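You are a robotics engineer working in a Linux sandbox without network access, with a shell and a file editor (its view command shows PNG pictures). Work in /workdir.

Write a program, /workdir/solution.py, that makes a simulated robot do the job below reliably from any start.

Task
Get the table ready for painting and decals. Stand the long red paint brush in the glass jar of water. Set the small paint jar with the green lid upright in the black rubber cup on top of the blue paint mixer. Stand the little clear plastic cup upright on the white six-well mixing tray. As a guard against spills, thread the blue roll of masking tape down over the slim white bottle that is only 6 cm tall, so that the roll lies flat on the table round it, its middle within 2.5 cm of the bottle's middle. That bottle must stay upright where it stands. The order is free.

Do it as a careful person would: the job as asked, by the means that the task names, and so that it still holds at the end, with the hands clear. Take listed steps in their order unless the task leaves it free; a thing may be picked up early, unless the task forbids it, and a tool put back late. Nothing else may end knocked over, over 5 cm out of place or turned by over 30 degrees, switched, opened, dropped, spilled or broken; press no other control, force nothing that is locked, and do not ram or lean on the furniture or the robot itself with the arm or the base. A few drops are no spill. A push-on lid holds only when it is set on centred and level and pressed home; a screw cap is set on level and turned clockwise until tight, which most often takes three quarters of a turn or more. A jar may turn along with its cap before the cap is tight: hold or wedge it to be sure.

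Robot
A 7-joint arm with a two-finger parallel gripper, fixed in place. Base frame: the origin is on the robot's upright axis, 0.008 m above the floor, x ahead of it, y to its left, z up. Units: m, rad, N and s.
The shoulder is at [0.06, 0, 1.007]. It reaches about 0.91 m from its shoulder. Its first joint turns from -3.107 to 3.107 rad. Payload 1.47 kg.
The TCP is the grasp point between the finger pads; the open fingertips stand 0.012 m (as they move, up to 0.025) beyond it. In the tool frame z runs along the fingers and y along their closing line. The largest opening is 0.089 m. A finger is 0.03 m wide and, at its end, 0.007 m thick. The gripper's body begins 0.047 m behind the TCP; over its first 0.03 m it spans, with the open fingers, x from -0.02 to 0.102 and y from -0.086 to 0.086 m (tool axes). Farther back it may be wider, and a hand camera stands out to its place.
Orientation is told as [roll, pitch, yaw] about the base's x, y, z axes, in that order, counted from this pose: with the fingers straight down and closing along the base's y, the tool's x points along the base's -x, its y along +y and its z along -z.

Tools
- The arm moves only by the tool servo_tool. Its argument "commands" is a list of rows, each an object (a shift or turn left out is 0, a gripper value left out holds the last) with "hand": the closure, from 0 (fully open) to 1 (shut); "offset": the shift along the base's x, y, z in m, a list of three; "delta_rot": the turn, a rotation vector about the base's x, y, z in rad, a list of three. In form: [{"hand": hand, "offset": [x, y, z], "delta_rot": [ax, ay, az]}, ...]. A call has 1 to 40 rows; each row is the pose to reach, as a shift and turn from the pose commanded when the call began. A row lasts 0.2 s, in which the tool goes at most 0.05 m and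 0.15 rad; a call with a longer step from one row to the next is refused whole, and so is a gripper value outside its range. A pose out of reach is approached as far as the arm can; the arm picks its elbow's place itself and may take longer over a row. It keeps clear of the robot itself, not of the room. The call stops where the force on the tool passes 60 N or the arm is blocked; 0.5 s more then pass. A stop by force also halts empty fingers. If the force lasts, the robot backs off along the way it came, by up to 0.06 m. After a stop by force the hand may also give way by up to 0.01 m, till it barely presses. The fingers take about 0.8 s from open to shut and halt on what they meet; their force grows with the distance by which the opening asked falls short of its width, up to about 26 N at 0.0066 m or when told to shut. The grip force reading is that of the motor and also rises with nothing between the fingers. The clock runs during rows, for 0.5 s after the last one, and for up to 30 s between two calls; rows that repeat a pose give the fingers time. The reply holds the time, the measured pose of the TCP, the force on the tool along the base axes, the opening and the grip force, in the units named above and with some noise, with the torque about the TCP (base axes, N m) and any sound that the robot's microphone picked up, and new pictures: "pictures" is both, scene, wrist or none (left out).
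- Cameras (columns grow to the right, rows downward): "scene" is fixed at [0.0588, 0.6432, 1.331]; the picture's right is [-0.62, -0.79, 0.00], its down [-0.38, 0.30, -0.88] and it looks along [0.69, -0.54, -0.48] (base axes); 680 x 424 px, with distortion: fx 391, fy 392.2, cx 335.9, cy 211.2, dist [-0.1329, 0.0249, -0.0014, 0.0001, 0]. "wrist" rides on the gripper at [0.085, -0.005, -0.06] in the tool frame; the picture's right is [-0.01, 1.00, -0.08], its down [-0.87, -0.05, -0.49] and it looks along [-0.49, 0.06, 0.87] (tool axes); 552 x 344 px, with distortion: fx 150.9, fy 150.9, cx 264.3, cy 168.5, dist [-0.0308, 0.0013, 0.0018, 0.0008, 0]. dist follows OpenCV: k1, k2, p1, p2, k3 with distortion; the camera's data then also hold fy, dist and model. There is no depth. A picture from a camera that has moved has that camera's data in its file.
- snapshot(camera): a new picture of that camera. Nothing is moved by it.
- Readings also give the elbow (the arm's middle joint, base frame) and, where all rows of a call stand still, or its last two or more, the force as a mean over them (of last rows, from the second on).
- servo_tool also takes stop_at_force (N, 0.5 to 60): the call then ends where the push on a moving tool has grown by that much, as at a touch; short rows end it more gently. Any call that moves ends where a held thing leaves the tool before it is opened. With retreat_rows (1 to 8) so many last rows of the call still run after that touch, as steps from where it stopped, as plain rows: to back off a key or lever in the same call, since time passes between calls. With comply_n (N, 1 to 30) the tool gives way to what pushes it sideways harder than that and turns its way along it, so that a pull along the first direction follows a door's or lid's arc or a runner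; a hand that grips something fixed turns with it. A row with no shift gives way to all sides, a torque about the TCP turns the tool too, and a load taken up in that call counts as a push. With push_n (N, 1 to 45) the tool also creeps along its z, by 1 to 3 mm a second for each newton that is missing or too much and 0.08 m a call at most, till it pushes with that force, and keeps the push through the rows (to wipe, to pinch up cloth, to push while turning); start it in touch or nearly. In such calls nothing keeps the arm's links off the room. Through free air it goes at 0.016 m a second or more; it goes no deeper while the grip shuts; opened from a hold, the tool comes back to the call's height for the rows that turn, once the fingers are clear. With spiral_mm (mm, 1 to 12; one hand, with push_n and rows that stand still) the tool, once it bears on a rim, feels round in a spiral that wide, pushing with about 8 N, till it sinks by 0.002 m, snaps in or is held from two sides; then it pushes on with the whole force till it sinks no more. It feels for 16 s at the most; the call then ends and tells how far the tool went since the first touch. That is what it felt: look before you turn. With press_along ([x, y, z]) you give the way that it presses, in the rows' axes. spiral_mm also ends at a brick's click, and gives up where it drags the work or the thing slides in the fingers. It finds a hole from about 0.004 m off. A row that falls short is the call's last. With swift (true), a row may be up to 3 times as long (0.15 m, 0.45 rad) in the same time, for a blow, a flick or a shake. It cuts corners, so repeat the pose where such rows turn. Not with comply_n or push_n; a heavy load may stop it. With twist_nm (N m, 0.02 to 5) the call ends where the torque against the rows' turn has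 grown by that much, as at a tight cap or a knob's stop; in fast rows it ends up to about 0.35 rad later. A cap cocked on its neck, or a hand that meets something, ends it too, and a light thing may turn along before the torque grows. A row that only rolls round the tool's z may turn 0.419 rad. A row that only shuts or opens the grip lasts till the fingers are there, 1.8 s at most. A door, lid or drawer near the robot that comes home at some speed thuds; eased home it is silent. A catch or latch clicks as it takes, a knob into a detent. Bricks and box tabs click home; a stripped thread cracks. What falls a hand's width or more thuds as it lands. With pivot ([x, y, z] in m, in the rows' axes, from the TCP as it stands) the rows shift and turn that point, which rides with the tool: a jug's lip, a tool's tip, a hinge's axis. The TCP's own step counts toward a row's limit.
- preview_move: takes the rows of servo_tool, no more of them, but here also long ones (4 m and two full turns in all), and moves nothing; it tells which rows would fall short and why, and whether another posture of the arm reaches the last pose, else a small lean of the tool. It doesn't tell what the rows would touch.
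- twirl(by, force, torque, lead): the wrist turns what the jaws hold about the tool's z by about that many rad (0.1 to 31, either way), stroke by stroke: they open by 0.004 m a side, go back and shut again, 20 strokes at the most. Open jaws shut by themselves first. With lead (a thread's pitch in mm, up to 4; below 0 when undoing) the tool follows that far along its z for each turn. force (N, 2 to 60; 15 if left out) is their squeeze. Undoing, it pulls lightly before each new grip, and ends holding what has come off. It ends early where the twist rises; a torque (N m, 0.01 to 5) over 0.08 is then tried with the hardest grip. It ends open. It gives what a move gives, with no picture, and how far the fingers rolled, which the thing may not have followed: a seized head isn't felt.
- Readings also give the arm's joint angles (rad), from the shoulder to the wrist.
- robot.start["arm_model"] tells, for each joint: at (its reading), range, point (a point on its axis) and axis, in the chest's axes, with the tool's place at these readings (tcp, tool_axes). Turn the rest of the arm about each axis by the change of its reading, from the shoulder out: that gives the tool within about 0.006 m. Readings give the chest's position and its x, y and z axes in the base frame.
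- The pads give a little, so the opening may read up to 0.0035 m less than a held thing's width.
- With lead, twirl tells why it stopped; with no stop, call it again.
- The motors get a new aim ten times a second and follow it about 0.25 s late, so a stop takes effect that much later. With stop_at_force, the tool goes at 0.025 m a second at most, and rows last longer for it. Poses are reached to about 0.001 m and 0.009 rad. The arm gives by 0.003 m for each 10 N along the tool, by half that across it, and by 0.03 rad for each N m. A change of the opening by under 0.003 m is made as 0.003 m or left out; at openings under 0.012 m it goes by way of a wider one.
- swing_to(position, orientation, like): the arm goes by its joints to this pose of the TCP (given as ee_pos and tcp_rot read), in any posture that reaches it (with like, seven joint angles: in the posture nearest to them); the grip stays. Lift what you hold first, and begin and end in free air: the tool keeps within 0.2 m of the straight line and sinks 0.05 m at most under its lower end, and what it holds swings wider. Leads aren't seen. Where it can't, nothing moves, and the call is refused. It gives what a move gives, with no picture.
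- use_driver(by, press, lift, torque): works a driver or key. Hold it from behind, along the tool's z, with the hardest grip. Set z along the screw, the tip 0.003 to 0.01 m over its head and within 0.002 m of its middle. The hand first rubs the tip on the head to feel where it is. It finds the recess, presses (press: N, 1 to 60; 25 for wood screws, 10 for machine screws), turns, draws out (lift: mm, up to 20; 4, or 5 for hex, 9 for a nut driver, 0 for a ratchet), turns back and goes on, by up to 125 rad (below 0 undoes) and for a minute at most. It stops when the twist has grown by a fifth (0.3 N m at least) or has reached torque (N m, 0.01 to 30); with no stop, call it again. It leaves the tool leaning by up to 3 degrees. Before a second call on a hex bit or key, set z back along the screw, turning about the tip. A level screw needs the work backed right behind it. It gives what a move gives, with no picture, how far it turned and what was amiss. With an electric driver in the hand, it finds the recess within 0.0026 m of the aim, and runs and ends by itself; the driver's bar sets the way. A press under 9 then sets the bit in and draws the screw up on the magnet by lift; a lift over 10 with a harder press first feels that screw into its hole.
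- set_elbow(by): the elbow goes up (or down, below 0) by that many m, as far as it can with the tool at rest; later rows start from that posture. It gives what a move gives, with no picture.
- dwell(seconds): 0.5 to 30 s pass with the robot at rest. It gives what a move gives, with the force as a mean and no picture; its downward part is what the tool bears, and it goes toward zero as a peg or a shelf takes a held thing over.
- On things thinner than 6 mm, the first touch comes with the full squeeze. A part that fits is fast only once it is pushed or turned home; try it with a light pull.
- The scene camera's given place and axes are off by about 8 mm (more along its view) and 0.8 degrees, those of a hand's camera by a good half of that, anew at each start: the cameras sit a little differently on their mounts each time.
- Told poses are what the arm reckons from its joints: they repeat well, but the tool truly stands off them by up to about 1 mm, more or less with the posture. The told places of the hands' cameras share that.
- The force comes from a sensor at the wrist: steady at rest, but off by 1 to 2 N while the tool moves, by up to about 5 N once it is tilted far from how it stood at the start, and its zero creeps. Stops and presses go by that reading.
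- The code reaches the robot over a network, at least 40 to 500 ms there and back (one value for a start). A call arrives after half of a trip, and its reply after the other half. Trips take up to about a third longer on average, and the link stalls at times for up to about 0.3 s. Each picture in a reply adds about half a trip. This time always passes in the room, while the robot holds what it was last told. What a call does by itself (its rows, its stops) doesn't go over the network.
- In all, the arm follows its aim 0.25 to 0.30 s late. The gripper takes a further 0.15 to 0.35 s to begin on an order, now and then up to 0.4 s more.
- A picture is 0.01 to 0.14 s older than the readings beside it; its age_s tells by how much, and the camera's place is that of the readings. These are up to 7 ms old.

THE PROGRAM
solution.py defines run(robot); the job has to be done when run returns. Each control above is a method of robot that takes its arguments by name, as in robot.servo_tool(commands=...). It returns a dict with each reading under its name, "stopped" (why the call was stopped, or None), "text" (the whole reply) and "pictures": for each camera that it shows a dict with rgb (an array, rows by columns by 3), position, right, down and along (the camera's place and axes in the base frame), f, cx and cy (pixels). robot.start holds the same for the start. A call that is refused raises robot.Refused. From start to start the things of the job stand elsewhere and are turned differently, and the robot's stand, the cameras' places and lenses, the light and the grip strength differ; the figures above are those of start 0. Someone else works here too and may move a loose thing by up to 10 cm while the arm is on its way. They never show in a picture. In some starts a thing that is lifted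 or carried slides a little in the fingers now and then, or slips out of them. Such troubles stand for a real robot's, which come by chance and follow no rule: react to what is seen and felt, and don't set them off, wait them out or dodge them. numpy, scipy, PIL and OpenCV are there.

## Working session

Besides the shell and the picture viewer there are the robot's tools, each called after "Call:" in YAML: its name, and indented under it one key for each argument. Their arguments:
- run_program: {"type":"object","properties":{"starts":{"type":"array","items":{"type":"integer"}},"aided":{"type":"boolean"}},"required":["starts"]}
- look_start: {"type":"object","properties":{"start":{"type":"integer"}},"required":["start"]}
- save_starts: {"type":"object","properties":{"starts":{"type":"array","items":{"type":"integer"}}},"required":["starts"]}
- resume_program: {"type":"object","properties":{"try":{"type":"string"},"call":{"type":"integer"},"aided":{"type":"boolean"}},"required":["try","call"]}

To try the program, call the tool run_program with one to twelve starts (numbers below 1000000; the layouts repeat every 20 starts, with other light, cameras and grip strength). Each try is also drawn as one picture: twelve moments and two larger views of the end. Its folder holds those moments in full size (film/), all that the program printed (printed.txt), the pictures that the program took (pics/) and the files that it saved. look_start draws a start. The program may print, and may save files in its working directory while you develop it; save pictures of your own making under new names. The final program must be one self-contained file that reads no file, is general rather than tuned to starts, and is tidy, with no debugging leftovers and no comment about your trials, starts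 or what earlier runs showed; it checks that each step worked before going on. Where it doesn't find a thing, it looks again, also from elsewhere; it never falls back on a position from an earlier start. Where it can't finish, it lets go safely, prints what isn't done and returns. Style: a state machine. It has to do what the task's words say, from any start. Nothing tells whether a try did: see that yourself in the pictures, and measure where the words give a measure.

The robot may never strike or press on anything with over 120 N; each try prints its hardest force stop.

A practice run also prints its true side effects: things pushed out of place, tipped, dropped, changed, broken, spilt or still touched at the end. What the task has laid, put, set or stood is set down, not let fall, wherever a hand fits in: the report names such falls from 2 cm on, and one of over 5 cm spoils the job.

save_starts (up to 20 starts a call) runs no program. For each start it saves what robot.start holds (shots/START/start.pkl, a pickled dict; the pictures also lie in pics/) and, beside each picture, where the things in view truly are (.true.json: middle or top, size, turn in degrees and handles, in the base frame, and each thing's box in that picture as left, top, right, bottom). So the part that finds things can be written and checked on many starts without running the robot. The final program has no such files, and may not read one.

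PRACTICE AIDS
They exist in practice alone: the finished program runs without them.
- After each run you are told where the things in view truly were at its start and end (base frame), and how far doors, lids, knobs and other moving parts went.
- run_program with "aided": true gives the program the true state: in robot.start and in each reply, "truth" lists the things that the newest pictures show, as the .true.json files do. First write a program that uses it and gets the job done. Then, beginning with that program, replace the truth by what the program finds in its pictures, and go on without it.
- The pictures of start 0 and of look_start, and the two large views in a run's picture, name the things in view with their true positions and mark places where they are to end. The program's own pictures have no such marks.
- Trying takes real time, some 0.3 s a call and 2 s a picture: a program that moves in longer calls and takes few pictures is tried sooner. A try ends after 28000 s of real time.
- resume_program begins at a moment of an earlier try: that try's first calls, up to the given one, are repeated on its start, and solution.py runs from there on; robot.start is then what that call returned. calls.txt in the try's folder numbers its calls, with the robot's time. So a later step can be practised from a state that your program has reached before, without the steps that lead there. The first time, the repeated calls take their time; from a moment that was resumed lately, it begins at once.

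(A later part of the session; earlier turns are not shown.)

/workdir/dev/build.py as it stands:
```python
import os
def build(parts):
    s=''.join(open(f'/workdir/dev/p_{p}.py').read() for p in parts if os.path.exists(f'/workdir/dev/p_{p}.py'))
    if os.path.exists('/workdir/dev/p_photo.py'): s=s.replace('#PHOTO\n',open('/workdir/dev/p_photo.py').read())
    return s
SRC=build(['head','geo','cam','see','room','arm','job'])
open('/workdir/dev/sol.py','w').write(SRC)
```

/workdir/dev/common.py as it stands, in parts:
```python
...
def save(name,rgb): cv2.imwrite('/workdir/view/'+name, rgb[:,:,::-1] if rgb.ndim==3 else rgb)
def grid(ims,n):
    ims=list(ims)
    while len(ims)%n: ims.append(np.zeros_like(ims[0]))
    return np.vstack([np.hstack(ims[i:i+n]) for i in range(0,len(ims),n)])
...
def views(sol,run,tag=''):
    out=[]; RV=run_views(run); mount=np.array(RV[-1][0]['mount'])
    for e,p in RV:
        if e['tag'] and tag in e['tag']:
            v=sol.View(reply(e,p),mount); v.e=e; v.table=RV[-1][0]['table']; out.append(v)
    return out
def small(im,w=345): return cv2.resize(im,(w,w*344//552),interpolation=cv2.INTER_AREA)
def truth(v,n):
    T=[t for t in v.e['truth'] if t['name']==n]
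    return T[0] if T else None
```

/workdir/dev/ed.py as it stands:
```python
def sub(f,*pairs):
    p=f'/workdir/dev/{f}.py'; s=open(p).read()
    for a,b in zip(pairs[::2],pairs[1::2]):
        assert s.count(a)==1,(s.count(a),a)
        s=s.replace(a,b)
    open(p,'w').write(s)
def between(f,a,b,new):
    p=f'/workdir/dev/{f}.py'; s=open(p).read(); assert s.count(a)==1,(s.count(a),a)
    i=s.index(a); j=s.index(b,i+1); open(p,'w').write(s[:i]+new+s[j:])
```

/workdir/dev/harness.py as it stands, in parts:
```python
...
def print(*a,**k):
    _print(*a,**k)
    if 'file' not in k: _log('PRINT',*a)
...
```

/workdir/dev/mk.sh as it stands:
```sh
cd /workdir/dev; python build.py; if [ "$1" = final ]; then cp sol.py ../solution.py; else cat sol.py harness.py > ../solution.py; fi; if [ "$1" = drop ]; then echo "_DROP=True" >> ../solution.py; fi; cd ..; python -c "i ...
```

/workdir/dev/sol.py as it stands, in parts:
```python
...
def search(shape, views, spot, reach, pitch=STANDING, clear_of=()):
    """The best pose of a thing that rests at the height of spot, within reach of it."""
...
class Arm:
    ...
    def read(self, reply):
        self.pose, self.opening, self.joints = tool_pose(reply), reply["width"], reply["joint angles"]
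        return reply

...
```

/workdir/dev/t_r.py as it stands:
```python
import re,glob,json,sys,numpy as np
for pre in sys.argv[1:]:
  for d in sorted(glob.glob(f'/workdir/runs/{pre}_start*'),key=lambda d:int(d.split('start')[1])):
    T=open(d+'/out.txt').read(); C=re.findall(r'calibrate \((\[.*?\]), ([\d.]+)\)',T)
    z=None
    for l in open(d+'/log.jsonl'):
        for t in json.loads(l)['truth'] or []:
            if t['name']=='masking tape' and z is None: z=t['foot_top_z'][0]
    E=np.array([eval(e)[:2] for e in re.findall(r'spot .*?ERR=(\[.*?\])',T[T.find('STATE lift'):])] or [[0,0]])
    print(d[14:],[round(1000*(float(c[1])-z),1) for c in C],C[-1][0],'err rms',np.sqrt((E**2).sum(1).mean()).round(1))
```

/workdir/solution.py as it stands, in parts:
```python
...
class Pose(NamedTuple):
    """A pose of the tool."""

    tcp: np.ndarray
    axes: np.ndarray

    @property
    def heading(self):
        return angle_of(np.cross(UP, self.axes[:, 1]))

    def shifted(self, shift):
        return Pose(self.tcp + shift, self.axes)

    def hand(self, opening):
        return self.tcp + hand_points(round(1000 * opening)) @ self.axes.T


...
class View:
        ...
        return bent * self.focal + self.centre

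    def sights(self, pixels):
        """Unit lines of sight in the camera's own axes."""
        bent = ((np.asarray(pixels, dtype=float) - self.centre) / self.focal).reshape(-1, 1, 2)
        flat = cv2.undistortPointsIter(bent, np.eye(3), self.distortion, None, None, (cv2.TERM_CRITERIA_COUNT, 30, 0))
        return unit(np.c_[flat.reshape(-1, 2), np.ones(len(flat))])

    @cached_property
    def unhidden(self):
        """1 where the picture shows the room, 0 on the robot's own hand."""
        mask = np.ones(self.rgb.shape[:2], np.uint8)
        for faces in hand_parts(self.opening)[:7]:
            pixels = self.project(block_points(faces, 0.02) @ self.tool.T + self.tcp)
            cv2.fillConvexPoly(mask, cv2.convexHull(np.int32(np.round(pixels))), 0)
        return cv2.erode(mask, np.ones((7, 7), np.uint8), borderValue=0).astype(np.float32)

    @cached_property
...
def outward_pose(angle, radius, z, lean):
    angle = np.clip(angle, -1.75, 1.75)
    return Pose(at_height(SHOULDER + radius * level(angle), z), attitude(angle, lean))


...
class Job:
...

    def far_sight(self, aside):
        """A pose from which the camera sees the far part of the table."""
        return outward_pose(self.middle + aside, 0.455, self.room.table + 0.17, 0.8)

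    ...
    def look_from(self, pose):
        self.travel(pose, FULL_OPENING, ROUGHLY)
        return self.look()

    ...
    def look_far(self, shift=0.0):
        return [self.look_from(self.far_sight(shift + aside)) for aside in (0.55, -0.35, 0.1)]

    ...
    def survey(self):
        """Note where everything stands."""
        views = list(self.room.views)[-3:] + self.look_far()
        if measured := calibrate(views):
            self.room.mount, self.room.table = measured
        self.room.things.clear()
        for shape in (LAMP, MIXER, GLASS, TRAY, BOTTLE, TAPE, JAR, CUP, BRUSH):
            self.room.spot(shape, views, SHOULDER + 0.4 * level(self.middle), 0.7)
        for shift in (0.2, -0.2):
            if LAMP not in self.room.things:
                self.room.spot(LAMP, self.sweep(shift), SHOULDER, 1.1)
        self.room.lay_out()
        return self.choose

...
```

```bash
cd /workdir/dev; python - <<'E'
from ed import *
sub('p_cam','''    @cached_property
    def unhidden(self):''','''    @property
    def upper_edge(self):
        """The angle by which the picture reaches beyond the fingers' direction."""
        ahead, _, along = self.sights([self.centre[0], 0.0])[0] @ self.axes.T @ self.tool
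        return np.arctan2(ahead, along)

    @cached_property
    def unhidden(self):''')
sub('p_job','''    def far_sight(self, aside):
        """A pose from which the camera sees the far part of the table."""
        return outward_pose(self.middle + aside, 0.455, self.room.table + 0.17, 0.8)''',
'''    def far_sight(self, aside, higher=0.0):
        """A pose from which the camera sees the far part of the table."""
        return outward_pose(self.middle + aside, 0.455 + 0.14 * higher, self.room.table + 0.17, 0.8 + higher)''',
'''        return [self.look_from(self.far_sight(shift + aside)) for aside in (0.55, -0.35, 0.1)]''',
'''        """Pictures of the far part of the work place; a narrow lens is aimed higher."""
        higher = np.clip(0.35 - self.room.views[-1].upper_edge, 0, 0.25)
        return [self.look_from(self.far_sight(shift + aside, higher)) for aside in (0.55, -0.35, 0.1)]''',
'for shift in (0.2, -0.2):','for shift in (-0.2, 0.2):')
E
sh mk.sh
```

```text
1432 dev/sol.py
```

Call:
run_program:
  starts: [119,27,23,46]
  aided: true

```text
start 119: the program ran to its end; ended at 250 s after 124 calls; force stops 0; side effects: none; picture: runs/020_start119/film.png
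truly, at the start (base frame, m): paint brush middle [0.368, 0.173, 0.764], turned 141.0 degrees; rinsing jar middle [0.781, -0.011, 0.802], turned -46.0 degrees; paint jar middle [0.549, 0.059, 0.782], turned -59.0 degrees; rubber cup of the mixer top [0.636, -0.045, 0.844], turned -51.0 degrees; mixing cup middle [0.518, 0.109, 0.78], turned 111.0 degrees; six-well mixing tray middle [0.688, 0.376, 0.766], turned 42.0 degrees; masking tape middle [0.472, 0.222, 0.774], turned -51.0 degrees; decal solution bottle middle [0.589, 0.188, 0.792], turned -51.0 degrees; jar lid middle [0.549, 0.059, 0.799], turned -59.0 degrees; mixer cup middle [0.636, -0.045, 0.843], slid to -0.0 (shut 0.0, open 0.004); bottle cap middle [0.589, 0.188, 0.819], turned -51.0 degrees; paint mixer middle [0.636, -0.045, 0.798], turned -51.0 degrees; model seat middle [0.436, 0.298, 0.774], turned 126.0 degrees; model seat middle [0.455, 0.311, 0.774], turned 119.0 degrees; jar lid middle [0.568, 0.325, 0.799], turned -36.0 degrees; seat painting stick middle [0.444, 0.304, 0.762], turned 33.0 degrees
truly, at the end (base frame, m): paint brush middle [0.798, -0.017, 0.836], turned 168.0 degrees; rinsing jar middle [0.781, -0.011, 0.802], turned -46.0 degrees; paint jar middle [0.635, -0.045, 0.865], turned -11.0 degrees; rubber cup of the mixer top [0.636, -0.045, 0.844], turned -51.0 degrees; mixing cup middle [0.7, 0.389, 0.79], turned 87.0 degrees; six-well mixing tray middle [0.688, 0.376, 0.766], turned 42.0 degrees; masking tape middle [0.592, 0.171, 0.774], turned -64.0 degrees; white work table top [0.322, 0.55, 0.761], turned -51.0 degrees; decal solution bottle middle [0.589, 0.188, 0.792], turned -51.0 degrees; model seat middle [0.436, 0.298, 0.774], turned 126.0 degrees; bottle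 cap middle [0.589, 0.188, 0.819], turned -51.0 degrees; front seat base middle [0.314, 0.283, 0.767], turned 11.0 degrees; model seat middle [0.455, 0.311, 0.774], turned 119.0 degrees; seat painting stick middle [0.444, 0.304, 0.762], turned 33.0 degrees; nipper handle middle [0.379, 0.339, 0.768], turned to -0.0 degrees (shut 0.0, open 19.0); model seat middle [0.474, 0.323, 0.774], turned 124.0 degrees
truly, parts that move: mixer cup slides from 0 (shut) to 4 (open) mm: -0 at the start, -0 to -0 on the way, -0 at the end; mixer switch turns from -14 (shut) to 14 (open) degrees: -14 at the start, -14 to -14 on the way, -14 at the end; nipper handle turns from 0 (shut) to 19 (open) degrees: -0 at the start, -0 to -0 on the way, -0 at the end; desk lamp switch slides from 0 (shut) to 2 (open) mm: -0 at the start, -0 to -0 on the way, -0 at the end

start 27: the program ran to its end; ended at 565 s after 226 calls; force stops 0; side effects: cup tipped; picture: runs/020_start27/film.png
truly, at the start (base frame, m): paint brush middle [0.466, 0.094, 0.765], turned -44.0 degrees; rinsing jar middle [0.748, 0.115, 0.803], turned -29.0 degrees; paint jar middle [0.539, 0.14, 0.782], turned -31.0 degrees; rubber cup of the mixer top [0.627, 0.06, 0.845], turned -42.0 degrees; mixing cup middle [0.46, 0.179, 0.781], turned -60.0 degrees; six-well mixing tray middle [0.568, 0.553, 0.767], turned 64.0 degrees; masking tape middle [0.423, 0.297, 0.775], turned -42.0 degrees; decal solution bottle middle [0.544, 0.282, 0.792], turned -42.0 degrees; bottle cap middle [0.544, 0.282, 0.82], turned -42.0 degrees; jar lid middle [0.539, 0.14, 0.8], turned -31.0 degrees; jar lid middle [0.502, 0.415, 0.8], turned -27.0 degrees; mixer cup middle [0.627, 0.06, 0.844], slid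 to -0.0 (shut 0.0, open 0.004); paint jar middle [0.502, 0.415, 0.782], turned -27.0 degrees; model seat middle [0.375, 0.367, 0.775], turned 135.0 degrees; model seat middle [0.392, 0.383, 0.775], turned 128.0 degrees; model seat middle [0.409, 0.398, 0.775], turned 133.0 degrees
truly, at the end (base frame, m): paint brush middle [0.766, 0.113, 0.836], turned 177.0 degrees; rinsing jar middle [0.748, 0.115, 0.803], turned -29.0 degrees; paint jar middle [0.626, 0.06, 0.865], turned -31.0 degrees; rubber cup of the mixer top [0.627, 0.06, 0.845], turned -42.0 degrees; mixing cup middle [0.595, 0.575, 0.785], turned -154.0 degrees; six-well mixing tray middle [0.568, 0.553, 0.767], turned 64.0 degrees; masking tape middle [0.551, 0.266, 0.775], turned -55.0 degrees; white work table top [0.223, 0.598, 0.762], turned -42.0 degrees; decal solution bottle middle [0.544, 0.282, 0.792], turned -42.0 degrees; jar lid middle [0.626, 0.06, 0.883], turned -31.0 degrees; bottle cap middle [0.544, 0.282, 0.82], turned -42.0 degrees; mixer cup middle [0.627, 0.06, 0.844], slid to -0.0 (shut 0.0, open 0.004); paint mixer middle [0.627, 0.06, 0.798], turned -42.0 degrees; model seat middle [0.375, 0.367, 0.775], turned 135.0 degrees; mixer switch middle [0.608, -0.006, 0.794], turned to -14.0 degrees (shut -14.0, open 14.0); model seat middle [0.392, 0.383, 0.775], turned 128.0 degrees
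truly, parts that move: mixer cup slides from 0 (shut) to 4 (open) mm: -0 at the start, -0 to 0.4 on the way, -0 at the end; mixer switch turns from -14 (shut) to 14 (open) degrees: -14 at the start, -14 to -14 on the way, -14 at the end; nipper handle turns from 0 (shut) to 19 (open) degrees: -0 at the start, -0 to -0 on the way, -0 at the end; desk lamp switch slides from 0 (shut) to 2 (open) mm: -0 at the start, -0 to -0 on the way, -0 at the end; leaf of the pointed tweezers turns from 0 (shut) to 1 (open) degrees: -0 at the start, -0 to -0 on the way, -0 at the end
set_down: stopped in row 9: the held thing left the tool; the commanded pose is now the measured one
locate: the plastic cup is not to be seen
locate: the plastic cup is not to be seen
Not done: the plastic cup is not on the mixing tray.

start 23: the program ran to its end; ended at 271 s after 135 calls; force stops 0; side effects: none; picture: runs/020_start23/film.png
truly, at the start (base frame, m): paint brush middle [0.507, 0.094, 0.77], turned -28.0 degrees; rinsing jar middle [0.811, 0.102, 0.808], turned -49.0 degrees; paint jar middle [0.574, 0.141, 0.788], turned -46.0 degrees; rubber cup of the mixer top [0.678, 0.051, 0.85], turned -40.0 degrees; mixing cup middle [0.409, 0.182, 0.786], turned 67.0 degrees; six-well mixing tray middle [0.594, 0.492, 0.772], turned -147.0 degrees; masking tape middle [0.466, 0.281, 0.78], turned -40.0 degrees; white work table top [0.256, 0.575, 0.767], turned -40.0 degrees; decal solution bottle middle [0.588, 0.27, 0.798], turned -40.0 degrees; bottle cap middle [0.588, 0.27, 0.825], turned -40.0 degrees; model seat middle [0.416, 0.349, 0.78], turned 137.0 degrees; jar lid middle [0.541, 0.401, 0.805], turned -25.0 degrees; model seat middle [0.432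, 0.365, 0.78], turned 130.0 degrees; model seat middle [0.449, 0.381, 0.78], turned 135.0 degrees; seat painting stick middle [0.423, 0.356, 0.768], turned 44.0 degrees; model seat middle [0.466, 0.397, 0.78], turned 139.0 degrees
truly, at the end (base frame, m): paint brush middle [0.829, 0.101, 0.842], turned 178.0 degrees; rinsing jar middle [0.811, 0.102, 0.808], turned -49.0 degrees; paint jar middle [0.676, 0.051, 0.871], turned -57.0 degrees; rubber cup of the mixer top [0.678, 0.051, 0.85], turned -40.0 degrees; mixing cup middle [0.579, 0.482, 0.796], turned 44.0 degrees; six-well mixing tray middle [0.594, 0.492, 0.772], turned -147.0 degrees; masking tape middle [0.594, 0.253, 0.78], turned -66.0 degrees; white work table top [0.256, 0.575, 0.767], turned -40.0 degrees; decal solution bottle middle [0.588, 0.27, 0.798], turned -40.0 degrees; front seat base middle [0.3, 0.311, 0.773], turned 22.0 degrees; model seat middle [0.416, 0.349, 0.78], turned 137.0 degrees; seat painting stick middle [0.423, 0.356, 0.768], turned 44.0 degrees; model seat middle [0.432, 0.365, 0.78], turned 130.0 degrees; nipper handle middle [0.352, 0.378, 0.774], turned to -0.0 degrees (shut 0.0, open 19.0); bottle cap middle [0.588, 0.27, 0.825], turned -40.0 degrees; sprue nippers middle [0.32, 0.39, 0.774], turned -40.0 degrees
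truly, parts that move: nipper handle turns from 0 (shut) to 19 (open) degrees: -0 at the start, -0 to -0 on the way, -0 at the end; mixer cup slides from 0 (shut) to 4 (open) mm: -0 at the start, -0 to 0.5 on the way, -0 at the end; mixer switch turns from -14 (shut) to 14 (open) degrees: -14 at the start, -14 to -14 on the way, -14 at the end; leaf of the pointed tweezers turns from 0 (shut) to 1 (open) degrees: -0 at the start, -0 to -0 on the way, -0 at the end; desk lamp switch slides from 0 (shut) to 2 (open) mm: -0 at the start, -0 to -0 on the way, -0 at the end

start 46: the program ran to its end; ended at 269 s after 131 calls; force stops 0; side effects: none; picture: runs/020_start46/film.png
truly, at the start (base frame, m): paint brush middle [0.401, 0.058, 0.761], turned 134.0 degrees; rinsing jar middle [0.733, 0.1, 0.798], turned -44.0 degrees; paint jar middle [0.52, 0.143, 0.778], turned -25.0 degrees; rubber cup of the mixer top [0.6, 0.049, 0.84], turned -40.0 degrees; mixing cup middle [0.344, 0.171, 0.776], turned 54.0 degrees; six-well mixing tray middle [0.554, 0.488, 0.762], turned 167.0 degrees; masking tape middle [0.388, 0.278, 0.77], turned -40.0 degrees; white work table top [0.177, 0.571, 0.757], turned -40.0 degrees; decal solution bottle middle [0.509, 0.268, 0.788], turned -40.0 degrees; bottle cap middle [0.509, 0.268, 0.815], turned -40.0 degrees; jar lid middle [0.462, 0.398, 0.795], turned -25.0 degrees; model seat middle [0.337, 0.346, 0.77], turned 137.0 degrees; model seat middle [0.354, 0.362, 0.77], turned 130.0 degrees; jar lid middle [0.52, 0.143, 0.795], turned -25.0 degrees; model seat middle [0.37, 0.378, 0.77], turned 135.0 degrees; seat painting stick middle [0.344, 0.354, 0.758], turned 44.0 degrees
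truly, at the end (base frame, m): paint brush middle [0.75, 0.101, 0.832], turned 178.0 degrees; rinsing jar middle [0.733, 0.1, 0.798], turned -44.0 degrees; paint jar middle [0.599, 0.05, 0.861], turned -37.0 degrees; rubber cup of the mixer top [0.6, 0.049, 0.84], turned -40.0 degrees; mixing cup middle [0.535, 0.492, 0.786], turned 6.0 degrees; six-well mixing tray middle [0.554, 0.488, 0.762], turned 167.0 degrees; masking tape middle [0.514, 0.252, 0.77], turned -78.0 degrees; white work table top [0.177, 0.571, 0.757], turned -40.0 degrees; decal solution bottle middle [0.509, 0.268, 0.788], turned -40.0 degrees; bottle cap middle [0.509, 0.268, 0.815], turned -40.0 degrees; jar lid middle [0.599, 0.05, 0.878], turned -37.0 degrees; mixer cup middle [0.6, 0.049, 0.839], slid to -0.0 (shut 0.0, open 0.004); paint mixer middle [0.6, 0.049, 0.794], turned -40.0 degrees; model seat middle [0.337, 0.346, 0.77], turned 137.0 degrees; mixer switch middle [0.584, -0.018, 0.789], turned to -14.0 degrees (shut -14.0, open 14.0); model seat middle [0.354, 0.362, 0.77], turned 130.0 degrees
truly, parts that move: mixer cup slides from 0 (shut) to 4 (open) mm: -0 at the start, -0 to 0.3 on the way, -0 at the end; mixer switch turns from -14 (shut) to 14 (open) degrees: -14 at the start, -14 to -14 on the way, -14 at the end; nipper handle turns from 0 (shut) to 19 (open) degrees: -0 at the start, -0 to -0 on the way, -0 at the end; desk lamp switch slides from 0 (shut) to 2 (open) mm: -0 at the start, -0 to -0 on the way, -0 at the end
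```

```bash
cd /workdir/dev; grep -h "spot \+lamp" ../runs/020*/out.txt | cut -c1-30 | tr '\n' ';'; python t_r.py 020 | cut -c1-30; awk '/STATE grasp:plastic cup/{f=1} f{print; n++} n>33{exit}' ../runs/020_start27/out.txt | sed 's/q=\[[^]]*\]//' | cut -c1-165; python - <<'E'
import sol
from common import *
r='020_start27'
V=[v for v in views(sol,r,'plastic cup') if not v.e['tag'].startswith('approach')]
i=[k for k,v in enumerate(V) if v.e['tag'].startswith('align')][0]
save('a.png',grid([small(v.rgb,400) for v in V[i:i+3]],3))
for v in V[i:i+3]:
    t=truth(v,'mixing cup'); print(v.e['tag'],t and (t['centre'],t.get('tilt')))
E
```

```text
  spot  lamp s=0.81 m=[0.8961,;  spot  lamp s=0.93 m=[0.8998,;  spot  lamp s=0.76 m=[0.8579,;  spot  lamp s=0.64 m=[0.8137,;020_start23 [1.3, -0.2] [2.8, 
020_start27 [1.4, -0.7] [-1.1,
020_start46 [4.1, 3.7] [3.6, -
020_start119 [-0.9, -1.5] [-0.
STATE grasp:plastic cup cpu=25
   #75 servo t=189.8 p=[0.533, 0.2057, 0.8015] F=[0.2, 0.0, -0.1] w=0.0599 g=0.0    
   #76 servo t=192.4 p=[0.533, 0.2057, 0.8016] F=[0.2, 0.2, 0.0] w=0.0381 g=12.2    
STATE lift:plastic cup cpu=25
   #77 servo t=193.8 p=[0.5329, 0.2057, 0.8321] F=[0.4, 0.0, -0.8] w=0.0381 g=12.5    
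   #78 servo t=194.9 p=[0.5331, 0.2056, 0.8321] F=[0.5, 0.0, -0.6] w=0.0381 g=12.2  PIC  
  inspect plastic cup s=0.70 m=[0.5341, 0.2073, 0.8116] tilt=0 yaw=60 sc=1.00 ERR=[0.0, -1.0, 1.0] ttilt=0 in tool [-0.0054, 0.0, 0.0198] [0.35, 0.0, -0.94]
STATE align:plastic cup cpu=25
  seat [0.5761, 0.5691, 0.8116, -0.0006, -0.361, 0.0036] cost=0.006
   #79 servo t=199.6 p=[0.5383, 0.528, 0.8333] F=[0.2, 0.1, -0.9] w=0.0375 g=11.5    
   #80 servo t=200.8 p=[0.5385, 0.5282, 0.8337] F=[0.5, -0.2, -0.6] w=0.0375 g=11.7  PIC  
  inspect plastic cup s=0.72 m=[0.5396, 0.53, 0.8132] tilt=0 yaw=48 sc=1.00 ERR=[-0.0, 1.0, 0.0] ttilt=2 in tool [-0.0053, -0.0005, 0.0199] [0.35, 0.0, -0.94]
  spot  mixing tray s=0.70 m=[0.568, 0.5525, 0.7676] tilt=0 yaw=64 sc=1.00 ERR=[-0.0, -0.0, 1.0] ttilt=0
  seat [0.5748, 0.5669, 0.8116, -0.0017, -0.361, 0.0006] cost=0.006
STATE set_down:plastic cup cpu=25
   #81 servo t=202.8 p=[0.5747, 0.567, 0.8339] F=[0.5, 0.0, -0.3] w=0.0375 g=11.4    
   #82 servo t=204.4 p=[0.575, 0.5668, 0.823] F=[0.4, -0.2, -0.5] w=0.0375 g=12.1    
   #83 servo t=207.0 p=[0.5752, 0.5667, 0.8099] F=[0.6, 0.1, -0.4] w=0.0327 g=1.5   stopped in row 9: the held thing left the tool; the commanded pose is now the mea
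PRINT set_down: stopped in row 9: the held thing left the tool; the commanded pose is now the measured one
STATE recover:plastic cup cpu=25
STATE let_go:plastic cup cpu=25
   #84 servo t=209.6 p=[0.5754, 0.5663, 0.8096] F=[0.3, -0.1, -0.6] w=0.0581 g=0.1    
   #85 servo t=211.8 p=[0.5565, 0.5455, 0.8846] F=[0.5, 0.1, -0.5] w=0.0581 g=0.1    
STATE choose:plastic cup cpu=25
STATE locate:plastic cup cpu=25
   #86 servo t=214.6 p=[0.5682, 0.51, 0.923] F=[0.3, 0.0, -0.4] w=0.0888 g=0.0    
   #87 servo t=215.8 p=[0.5681, 0.51, 0.9229] F=[0.4, 0.2, -0.2] w=0.0888 g=0.1  PIC  
   #88 servo t=218.5 p=[0.5037, 0.5672, 0.9229] F=[0.2, -0.2, -0.4] w=0.0888 g=0.1    
   #89 servo t=219.7 p=[0.5037, 0.5671, 0.923] F=[0.2, -0.1, -0.5] w=0.0888 g=0.0  PIC  
  spot  mixing tray s=0.66 m=[0.568, 0.5532, 0.7676] tilt=0 yaw=64 sc=1.00 ERR=[-0.0, 0.0, 1.0] ttilt=0
  in_place None
   #90 servo t=222.7 p=[0.5648, 0.5138, 0.9224] F=[0.2, -0.3, -0.4] w=0.0888 g=0.1    
   #91 servo t=223.8 p=[0.5646, 0.5139, 0.9225] F=[0.1, -0.3, -0.3] w=0.0888 g=0.1  PIC  
   #92 servo t=226.5 p=[0.501, 0.5698, 0.9222] F=[0.3, -0.3, -0.6] w=0.0888 g=0.0    
align:plastic cup ([0.54, 0.529, 0.813], 2)
locate:plastic cup ([0.595, 0.575, 0.785], 60)
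locate:plastic cup ([0.595, 0.575, 0.785], 60)
```

View /workdir/view/a.png

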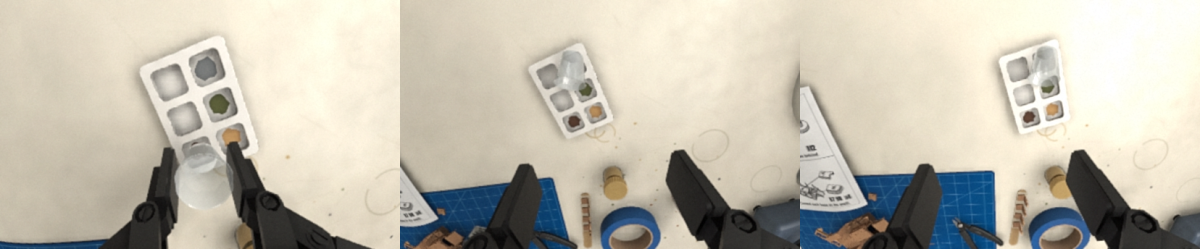

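```bash
cd /workdir/dev; cat > t_w.py <<'E'
import re,glob,json,sys,numpy as np
A=[]
for d in sorted(glob.glob('/workdir/runs/0*_start*')):
    if d[14:17]<sys.argv[1]: continue
    try: T=open(d+'/out.txt').read()
    except OSError: continue
    z=[t['foot_top_z'][1] for l in open(d+'/log.jsonl') for t in json.loads(l)['truth'] or [] if t['name'].startswith('six')]
    for m in re.finditer(r'inspect plastic cup[^\n]*m=(\[.*?\])[^\n]*ERR=(\[.*?\]) ttilt=(\d+) in tool (\[.*?\])[^\n]*\n[^\n]*\n  seat (\[.*?\])[^\n]*\nSTATE set_down:plastic cup[^\n]*\n((?:   #[^\n]*\n)+)',T):
        L=m[6].strip().split('\n'); g=lambda l,k:eval(re.search(k+r'=(\[.*?\]|[\d.]+)',l)[1])
        if len(L)<3: continue
        A.append((d[14:].replace('_start','/'),1000*(g(L[-1],'p')[2]-eval(m[5])[2]),1000*(g(L[-1],'p')[2]-z[0]),g(L[-1],'F')[2]-g(L[0],'F')[2],1000*g(L[0],' w'),1000*g(L[-1],' w'),g(L[0],' g'),int(m[3]),1000*eval(m[4])[0]))
B=np.array([a[1:] for a in A]); print(len(B),'z-seat z-tray dF w0 w1 g tilt xtool'); np.set_printoptions(suppress=True,precision=1)
print(np.percentile(B,[0,5,25,50,75,100],axis=0))
for a in A:
    if a[0].endswith('/27'): print(a[0],np.array(a[1:]))
E
python t_w.py 010; grep -H "left the tool" ../runs/0*/out.txt | grep "#" | grep -v INJ | sed 's/q=.*//; s/..\/runs\///; s/out.txt: *//' | awk '{print $1,$2,$7,$11}' | tr '\n' ';'
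```

```text
60 z-seat z-tray dF w0 w1 g tilt xtool
[[-4.6 32.2 -0.4 35.6 32.7  5.8  0.  -9.7]
 [-2.8 37.7  0.1 36.  35.9  6.   0.  -8.3]
 [-0.3 39.4  0.5 36.8 36.8  7.2  0.  -6. ]
 [-0.1 39.9  0.6 37.3 37.2  8.7  0.  -5.1]
 [ 0.1 40.5  0.8 37.8 37.8  9.7  1.  -4.4]
 [22.1 61.8  1.2 38.4 38.4 13.3 42.  10.2]]
014/27 [22.1 61.8 -0.4 36.5 35.9  7.5  0.  -4.1]
014/27 [ 3.6 32.2  0.8 35.9 35.9  7.1 18.  -2.9]
020/27 [-1.7 37.9 -0.1 37.5 32.7 11.4  2.  -5.3]
011_start1/#43 servo F=[0.2, g=21.7;012_start21/#90 servo F=[-0.4, g=0.2;013_start33/#40 servo F=[0.4, g=21.2;014_start33/#35 servo F=[0.1, g=22.7;014_start33/#59 servo F=[0.3, g=22.9;016_start42/#33 servo F=[0.1, g=21.1;016_start42/#241 servo F=[-0.1, g=22.4;017_start15/#34 servo F=[0.1, g=21.5;017_start42/#35 swing F=[-0.3, g=23.0;020_start27/#83 servo F=[0.6, g=1.5;
```

```bash
cd /workdir/dev; awk '/STATE set_down:plastic cup/{f=1} f{print; n++} n>9{exit}' ../runs/014_start27/out.txt | sed 's/q=\[[^]]*\]//' | cut -c1-150; sed -n '81,83p' ../runs/020_start27/calls.txt
cat > ../solution.py <<'E'
import numpy as np
def run(robot):
    r=robot.start
    for z in (0.816,0.813,0.812,0.811,0.810,0.809,0.808,0.807):
        d=z-r['ee_pos'][2]; n=int(abs(d)/0.001)+1
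        r=robot.servo_tool(commands=[{'offset':[0,0,d*(i+1)/n]} for i in range(n)]+[{'offset':[0,0,d]}]*2,pictures='wrist')
        c=[t for t in r['truth'] if t['name']=='mixing cup']
        print(round(r['t'],1),r['ee_pos'][2],r['ft_force'],r['width'],r['grip_force'],c and (c[0]['centre'],c[0].get('tilt')),(r['stopped'] or '')[:45])
E
```

```text
STATE set_down:plastic cup cpu=27
   #157 servo t=373.5 p=[0.5744, 0.5652, 0.8337] F=[0.2, 0.1, -0.5] w=0.0365 g=7.5    
   #158 servo t=375.1 p=[0.5738, 0.5665, 0.8235] F=[0.3, 0.5, -0.3] w=0.0367 g=0.3    
   #159 servo t=378.5 p=[0.574, 0.5659, 0.8055] F=[0.3, 0.4, -0.5] w=0.0359 g=7.5    
   #160 servo t=379.6 p=[0.5738, 0.5657, 0.8104] F=[0.4, 0.2, -0.6] w=0.0359 g=7.6    
   #161 servo t=381.0 p=[0.574, 0.5661, 0.8338] F=[0.5, 0.3, -0.9] w=0.0359 g=6.9    
STATE align:plastic cup cpu=27
  seat [0.5742, 0.566, 0.8117, -0.0002, -0.356, 0.0101] cost=0.006
   #162 servo t=383.4 p=[0.5378, 0.5242, 0.8339] F=[0.1, 0.1, -0.6] w=0.0359 g=7.3    
   #163 servo t=384.6 p=[0.5381, 0.5242, 0.8343] F=[0.0, 0.1, -0.4] w=0.0359 g=7.2  PIC  
81 202.8 s servo_tool
82 204.4 s servo_tool
83 207.0 s servo_tool
```

Call:
resume_program:
  try: "020_start27"
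  call: 82
  aided: true

```text
start 27: the program ran to its end; ended at 221 s after 8 calls; force stops 0; side effects: cup tipped; cup is still touched; picture: runs/021_start27/film.png
truly, at the start (base frame, m): paint brush middle [0.466, 0.094, 0.765], turned -44.0 degrees; rinsing jar middle [0.748, 0.115, 0.803], turned -29.0 degrees; paint jar middle [0.539, 0.14, 0.782], turned -31.0 degrees; rubber cup of the mixer top [0.627, 0.06, 0.845], turned -42.0 degrees; mixing cup middle [0.46, 0.179, 0.781], turned -60.0 degrees; six-well mixing tray middle [0.568, 0.553, 0.767], turned 64.0 degrees; masking tape middle [0.423, 0.297, 0.775], turned -42.0 degrees; decal solution bottle middle [0.544, 0.282, 0.792], turned -42.0 degrees; bottle cap middle [0.544, 0.282, 0.82], turned -42.0 degrees; jar lid middle [0.539, 0.14, 0.8], turned -31.0 degrees; jar lid middle [0.502, 0.415, 0.8], turned -27.0 degrees; mixer cup middle [0.627, 0.06, 0.844], slid to -0.0 (shut 0.0, open 0.004); paint jar middle [0.502, 0.415, 0.782], turned -27.0 degrees; model seat middle [0.375, 0.367, 0.775], turned 135.0 degrees; model seat middle [0.392, 0.383, 0.775], turned 128.0 degrees; model seat middle [0.409, 0.398, 0.775], turned 133.0 degrees
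truly, at the end (base frame, m): paint brush middle [0.766, 0.113, 0.836], turned 177.0 degrees; rinsing jar middle [0.748, 0.115, 0.803], turned -29.0 degrees; paint jar middle [0.626, 0.06, 0.865], turned -31.0 degrees; rubber cup of the mixer top [0.627, 0.06, 0.845], turned -42.0 degrees; mixing cup middle [0.586, 0.58, 0.835], turned -12.0 degrees; six-well mixing tray middle [0.568, 0.553, 0.767], turned 64.0 degrees; masking tape middle [0.423, 0.297, 0.775], turned -42.0 degrees; decal solution bottle middle [0.544, 0.282, 0.792], turned -42.0 degrees; jar lid middle [0.502, 0.415, 0.8], turned -27.0 degrees; paint jar middle [0.502, 0.415, 0.782], turned -27.0 degrees; model seat middle [0.392, 0.383, 0.775], turned 128.0 degrees; seat painting stick middle [0.382, 0.374, 0.763], turned 42.0 degrees; model seat middle [0.375, 0.367, 0.775], turned 135.0 degrees; bottle cap middle [0.544, 0.282, 0.82], turned -42.0 degrees; nipper handle middle [0.313, 0.398, 0.768], turned to -0.0 degrees (shut 0.0, open 19.0); sprue nippers middle [0.281, 0.411, 0.768], turned -42.0 degrees
truly, parts that move: mixer cup slides from 0 (shut) to 4 (open) mm: -0 at the start, -0 to 0.4 on the way, -0 at the end; mixer switch turns from -14 (shut) to 14 (open) degrees: -14 at the start, -14 to -14 on the way, -14 at the end; nipper handle turns from 0 (shut) to 19 (open) degrees: -0 at the start, -0 to -0 on the way, -0 at the end
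207.3 0.8165 [0.5, -0.2, -0.4] 0.0375 11.5 ([0.576, 0.568, 0.796], 1) 
209.3 0.8128 [0.3, 0.2, -0.3] 0.0332 2.5 ([0.586, 0.58, 0.84], 100) stopped in row 6: the held thing left the too
211.1 0.8119 [0.5, 0.0, -0.3] 0.0332 2.1 ([0.586, 0.58, 0.839], 100) 
212.9 0.8107 [0.5, 0.3, -0.4] 0.0332 2.2 ([0.586, 0.58, 0.838], 100) 
214.7 0.8108 [0.2, 0.2, -0.4] 0.0332 2.1 ([0.586, 0.58, 0.838], 100) 
216.7 0.8086 [0.4, -0.1, -0.4] 0.0332 1.7 ([0.586, 0.58, 0.836], 100) 
218.5 0.8076 [0.4, -0.1, -0.3] 0.0332 1.7 ([0.586, 0.58, 0.835], 100) 
220.2 0.8076 [0.4, -0.2, -0.6] 0.0332 2.2 ([0.586, 0.58, 0.835], 100)
```

```bash
cd /workdir/dev
sed -i 's/for z in (.*):/for z in (0.829,0.835,0.841,0.835):/' ../solution.py
```

```text
(no output)
```

Call:
resume_program:
  try: "020_start27"
  call: 82
  aided: true

```text
start 27: the program ran to its end; ended at 216 s after 4 calls; force stops 0; side effects: cup is still touched; picture: runs/022_start27/film.png
truly, at the start (base frame, m): paint brush middle [0.466, 0.094, 0.765], turned -44.0 degrees; rinsing jar middle [0.748, 0.115, 0.803], turned -29.0 degrees; paint jar middle [0.539, 0.14, 0.782], turned -31.0 degrees; rubber cup of the mixer top [0.627, 0.06, 0.845], turned -42.0 degrees; mixing cup middle [0.46, 0.179, 0.781], turned -60.0 degrees; six-well mixing tray middle [0.568, 0.553, 0.767], turned 64.0 degrees; masking tape middle [0.423, 0.297, 0.775], turned -42.0 degrees; decal solution bottle middle [0.544, 0.282, 0.792], turned -42.0 degrees; bottle cap middle [0.544, 0.282, 0.82], turned -42.0 degrees; jar lid middle [0.539, 0.14, 0.8], turned -31.0 degrees; jar lid middle [0.502, 0.415, 0.8], turned -27.0 degrees; mixer cup middle [0.627, 0.06, 0.844], slid to -0.0 (shut 0.0, open 0.004); paint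 jar middle [0.502, 0.415, 0.782], turned -27.0 degrees; model seat middle [0.375, 0.367, 0.775], turned 135.0 degrees; model seat middle [0.392, 0.383, 0.775], turned 128.0 degrees; model seat middle [0.409, 0.398, 0.775], turned 133.0 degrees
truly, at the end (base frame, m): paint brush middle [0.766, 0.113, 0.836], turned 177.0 degrees; rinsing jar middle [0.748, 0.115, 0.803], turned -29.0 degrees; paint jar middle [0.626, 0.06, 0.865], turned -31.0 degrees; rubber cup of the mixer top [0.627, 0.06, 0.845], turned -42.0 degrees; mixing cup middle [0.576, 0.567, 0.815], turned -84.0 degrees; six-well mixing tray middle [0.568, 0.553, 0.767], turned 64.0 degrees; masking tape middle [0.423, 0.297, 0.775], turned -42.0 degrees; white work table top [0.223, 0.598, 0.762], turned -42.0 degrees; decal solution bottle middle [0.544, 0.282, 0.792], turned -42.0 degrees; jar lid middle [0.502, 0.415, 0.8], turned -27.0 degrees; paint jar middle [0.502, 0.415, 0.782], turned -27.0 degrees; model seat middle [0.392, 0.383, 0.775], turned 128.0 degrees; seat painting stick middle [0.382, 0.374, 0.763], turned 42.0 degrees; bottle cap middle [0.544, 0.282, 0.82], turned -42.0 degrees; model seat middle [0.375, 0.367, 0.775], turned 135.0 degrees; nipper handle middle [0.313, 0.398, 0.768], turned to -0.0 degrees (shut 0.0, open 19.0)
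truly, parts that move: mixer cup slides from 0 (shut) to 4 (open) mm: -0 at the start, -0 to -0 on the way, -0 at the end; nipper handle turns from 0 (shut) to 19 (open) degrees: -0 at the start, -0 to -0 on the way, -0 at the end
206.9 0.8289 [0.4, -0.1, -0.5] 0.0375 11.5 ([0.576, 0.568, 0.808], 1) 
209.9 0.8351 [0.5, 0.1, -0.4] 0.0375 12.2 ([0.576, 0.567, 0.815], 1) 
212.7 0.8412 [0.4, -0.2, -0.6] 0.0375 11.7 ([0.576, 0.567, 0.82], 1) 
215.7 0.8353 [0.4, 0.1, -0.4] 0.0375 11.5 ([0.576, 0.567, 0.815], 1)
```

```bash
cd /workdir; cat > solution.py <<'E'
import numpy as np
def run(robot):
    S=[robot.start]
    def go(z,step,**k):
        d=z-S[0]['ee_pos'][2]; n=int(abs(d)/step)+1
        S[0]=robot.servo_tool(commands=[{'offset':[0,0,d*(i+1)/n]} for i in range(n)],**k); return S[0]
    def grip(w): S[0]=robot.servo_tool(commands=[{'hand':1-w/.089}]*5)
    for w in (.0372,.036,.035,.034,.033,.032):
        grip(w)
        for _ in range(2):
            go(.821,.004); r=go(.8046,.0016,stop_at_force=2,pictures='wrist')
            c=[t for t in r['truth'] if t['name']=='mixing cup']
            print(w,r['ee_pos'][2],r['width'],r['grip_force'],c and (c[0]['centre'],c[0].get('tilt')),(r['stopped'] or '')[17:32])
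            if 'left' in (r['stopped'] or ''): return
        grip(.05)
E
```

```text
(no output)
```

Call:
resume_program:
  try: "020_start27"
  call: 82
  aided: true

```text
start 27: the program ran to its end; ended at 272 s after 36 calls; force stops 0; side effects: the hand isn't clear of cup; picture: runs/023_start27/film.png
truly, at the start (base frame, m): paint brush middle [0.466, 0.094, 0.765], turned -44.0 degrees; rinsing jar middle [0.748, 0.115, 0.803], turned -29.0 degrees; paint jar middle [0.539, 0.14, 0.782], turned -31.0 degrees; rubber cup of the mixer top [0.627, 0.06, 0.845], turned -42.0 degrees; mixing cup middle [0.46, 0.179, 0.781], turned -60.0 degrees; six-well mixing tray middle [0.568, 0.553, 0.767], turned 64.0 degrees; masking tape middle [0.423, 0.297, 0.775], turned -42.0 degrees; decal solution bottle middle [0.544, 0.282, 0.792], turned -42.0 degrees; bottle cap middle [0.544, 0.282, 0.82], turned -42.0 degrees; jar lid middle [0.539, 0.14, 0.8], turned -31.0 degrees; jar lid middle [0.502, 0.415, 0.8], turned -27.0 degrees; mixer cup middle [0.627, 0.06, 0.844], slid to -0.0 (shut 0.0, open 0.004); paint jar middle [0.502, 0.415, 0.782], turned -27.0 degrees; model seat middle [0.375, 0.367, 0.775], turned 135.0 degrees; model seat middle [0.392, 0.383, 0.775], turned 128.0 degrees; model seat middle [0.409, 0.398, 0.775], turned 133.0 degrees
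truly, at the end (base frame, m): paint brush middle [0.766, 0.113, 0.836], turned 177.0 degrees; rinsing jar middle [0.748, 0.115, 0.803], turned -29.0 degrees; paint jar middle [0.626, 0.06, 0.865], turned -31.0 degrees; rubber cup of the mixer top [0.627, 0.06, 0.845], turned -42.0 degrees; mixing cup middle [0.58, 0.571, 0.791], turned -96.0 degrees; six-well mixing tray middle [0.568, 0.553, 0.767], turned 64.0 degrees; masking tape middle [0.423, 0.297, 0.775], turned -42.0 degrees; white work table top [0.223, 0.598, 0.762], turned -42.0 degrees; decal solution bottle middle [0.544, 0.282, 0.792], turned -42.0 degrees; jar lid middle [0.502, 0.415, 0.8], turned -27.0 degrees; paint jar middle [0.502, 0.415, 0.782], turned -27.0 degrees; model seat middle [0.392, 0.383, 0.775], turned 128.0 degrees; seat painting stick middle [0.382, 0.374, 0.763], turned 42.0 degrees; bottle cap middle [0.544, 0.282, 0.82], turned -42.0 degrees; model seat middle [0.375, 0.367, 0.775], turned 135.0 degrees; nipper handle middle [0.313, 0.398, 0.768], turned to -0.0 degrees (shut 0.0, open 19.0)
truly, parts that move: mixer cup slides from 0 (shut) to 4 (open) mm: -0 at the start, -0 to -0 on the way, -0 at the end; nipper handle turns from 0 (shut) to 19 (open) degrees: -0 at the start, -0 to -0 on the way, -0 at the end
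0.0372 0.8191 0.0375 1.6 ([0.579, 0.57, 0.791], 0)  the force on t
0.0372 0.8174 0.0375 1.2 ([0.579, 0.571, 0.791], 0)  the force on t
0.036 0.8183 0.0373 3.1 ([0.58, 0.572, 0.791], 0)  the force on t
0.036 0.8186 0.0373 3.2 ([0.58, 0.572, 0.791], 0)  the force on t
0.035 0.8182 0.0373 4.6 ([0.58, 0.572, 0.791], 0)  the force on t
0.035 0.8184 0.0373 5.4 ([0.58, 0.572, 0.791], 0)  the force on t
0.034 0.8184 0.0367 7.9 ([0.58, 0.572, 0.791], 0)  the force on t
0.034 0.8185 0.0367 7.5 ([0.58, 0.572, 0.791], 0)  the force on t
0.033 0.8187 0.0365 11.5 ([0.58, 0.572, 0.791], 0)  the force on t
0.033 0.8186 0.0365 11.5 ([0.579, 0.572, 0.791], 0)  the force on t
0.032 0.8187 0.0359 12.3 ([0.58, 0.571, 0.791], 0)  the force on t
0.032 0.8188 0.0359 13.0 ([0.58, 0.571, 0.791], 0)  the force on t
```

```bash
cd /workdir; cat > solution.py <<'E'
import numpy as np
def run(robot):
    S=[robot.start]; rng=np.random.default_rng(1)
    def go(p,step,rot=np.zeros(3),**k):
        d=np.array(p)-S[0]['ee_pos']; n=int(np.linalg.norm(d)/step)+1
        S[0]=robot.servo_tool(commands=[{'offset':(d*(i+1)/n).tolist(),'delta_rot':(rot*(i+1)/n).tolist()} for i in range(n)],**k); return S[0]
    def z(h): return [*S[0]['ee_pos'][:2],h]
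    def grip(w): S[0]=robot.servo_tool(commands=[{'hand':1-w/.089}]*5,pictures='wrist'); return [t for t in S[0]['truth'] if t['name']=='mixing cup'][0]
    grip(.0372); go(z(.8046),.0016,stop_at_force=2); c=grip(.055); rot=np.zeros(3)
    for w in (.0352,.034,.033,.031):
        out=[]
        for _ in range(5):
            go([c['centre'][0]-.001,c['centre'][1]-.0015,.8116],.004,-rot); grip(w); rot=rng.normal(size=3)*.02
            go([.575,.5668,.823],.004,rot); g=S[0]['grip_force']; r=go(z(.8046),.0016,stop_at_force=2); c=grip(.055)
            out.append((g,r['ee_pos'][2],c.get('tilt')))
            if c.get('tilt',0)>20: print(w,out,r['stopped'][:50]); return
        print(w,out)
E
```

```text
(no output)
```

Call:
resume_program:
  try: "020_start27"
  call: 82
  aided: true

```text
start 27: the program ran to its end; ended at 434 s after 103 calls; force stops 0; side effects: the hand isn't clear of cup; picture: runs/024_start27/film.png
truly, at the start (base frame, m): paint brush middle [0.466, 0.094, 0.765], turned -44.0 degrees; rinsing jar middle [0.748, 0.115, 0.803], turned -29.0 degrees; paint jar middle [0.539, 0.14, 0.782], turned -31.0 degrees; rubber cup of the mixer top [0.627, 0.06, 0.845], turned -42.0 degrees; mixing cup middle [0.46, 0.179, 0.781], turned -60.0 degrees; six-well mixing tray middle [0.568, 0.553, 0.767], turned 64.0 degrees; masking tape middle [0.423, 0.297, 0.775], turned -42.0 degrees; decal solution bottle middle [0.544, 0.282, 0.792], turned -42.0 degrees; bottle cap middle [0.544, 0.282, 0.82], turned -42.0 degrees; jar lid middle [0.539, 0.14, 0.8], turned -31.0 degrees; jar lid middle [0.502, 0.415, 0.8], turned -27.0 degrees; mixer cup middle [0.627, 0.06, 0.844], slid to -0.0 (shut 0.0, open 0.004); paint jar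 middle [0.502, 0.415, 0.782], turned -27.0 degrees; model seat middle [0.375, 0.367, 0.775], turned 135.0 degrees; model seat middle [0.392, 0.383, 0.775], turned 128.0 degrees; model seat middle [0.409, 0.398, 0.775], turned 133.0 degrees
truly, at the end (base frame, m): paint brush middle [0.766, 0.113, 0.836], turned 177.0 degrees; rinsing jar middle [0.748, 0.115, 0.803], turned -29.0 degrees; paint jar middle [0.626, 0.06, 0.865], turned -31.0 degrees; rubber cup of the mixer top [0.627, 0.06, 0.845], turned -42.0 degrees; mixing cup middle [0.578, 0.569, 0.791], turned -96.0 degrees; six-well mixing tray middle [0.569, 0.553, 0.767], turned 64.0 degrees; masking tape middle [0.423, 0.297, 0.775], turned -42.0 degrees; decal solution bottle middle [0.544, 0.282, 0.792], turned -42.0 degrees; jar lid middle [0.502, 0.415, 0.8], turned -27.0 degrees; paint jar middle [0.502, 0.415, 0.782], turned -27.0 degrees; model seat middle [0.392, 0.383, 0.775], turned 128.0 degrees; seat painting stick middle [0.382, 0.374, 0.763], turned 42.0 degrees; model seat middle [0.375, 0.367, 0.775], turned 135.0 degrees; bottle cap middle [0.544, 0.282, 0.82], turned -42.0 degrees; nipper handle middle [0.313, 0.398, 0.768], turned to -0.0 degrees (shut 0.0, open 19.0); sprue nippers middle [0.281, 0.411, 0.768], turned -42.0 degrees
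truly, parts that move: mixer cup slides from 0 (shut) to 4 (open) mm: -0 at the start, -0 to -0 on the way, -0 at the end; nipper handle turns from 0 (shut) to 19 (open) degrees: -0 at the start, -0 to -0 on the way, -0 at the end
0.0352 [(5.9, 0.8116, 0), (4.1, 0.812, 0), (5.7, 0.8117, 0), (4.6, 0.8114, 0), (6.3, 0.8115, 0)]
0.034 [(0.2, 0.8121, 0), (7.3, 0.8125, 0), (7.2, 0.8119, 0), (7.6, 0.8124, 0), (7.2, 0.8118, 0)]
0.033 [(10.2, 0.8121, 0), (10.1, 0.8117, 0), (10.1, 0.8124, 0), (10.1, 0.8119, 0), (10.0, 0.8123, 0)]
0.031 [(15.6, 0.8114, 0), (15.8, 0.8121, 0), (18.6, 0.8125, 0), (15.8, 0.8122, 0), (15.6, 0.8118, 0)]
```

```bash
cd /workdir/dev
sh mk.sh final; cp sol.py v025.py; diff v018.py ../solution.py | grep -c '^[<>]'; grep -c "truth\|HARNESS" ../solution.py
```

```text
1432 dev/sol.py
16
0
```

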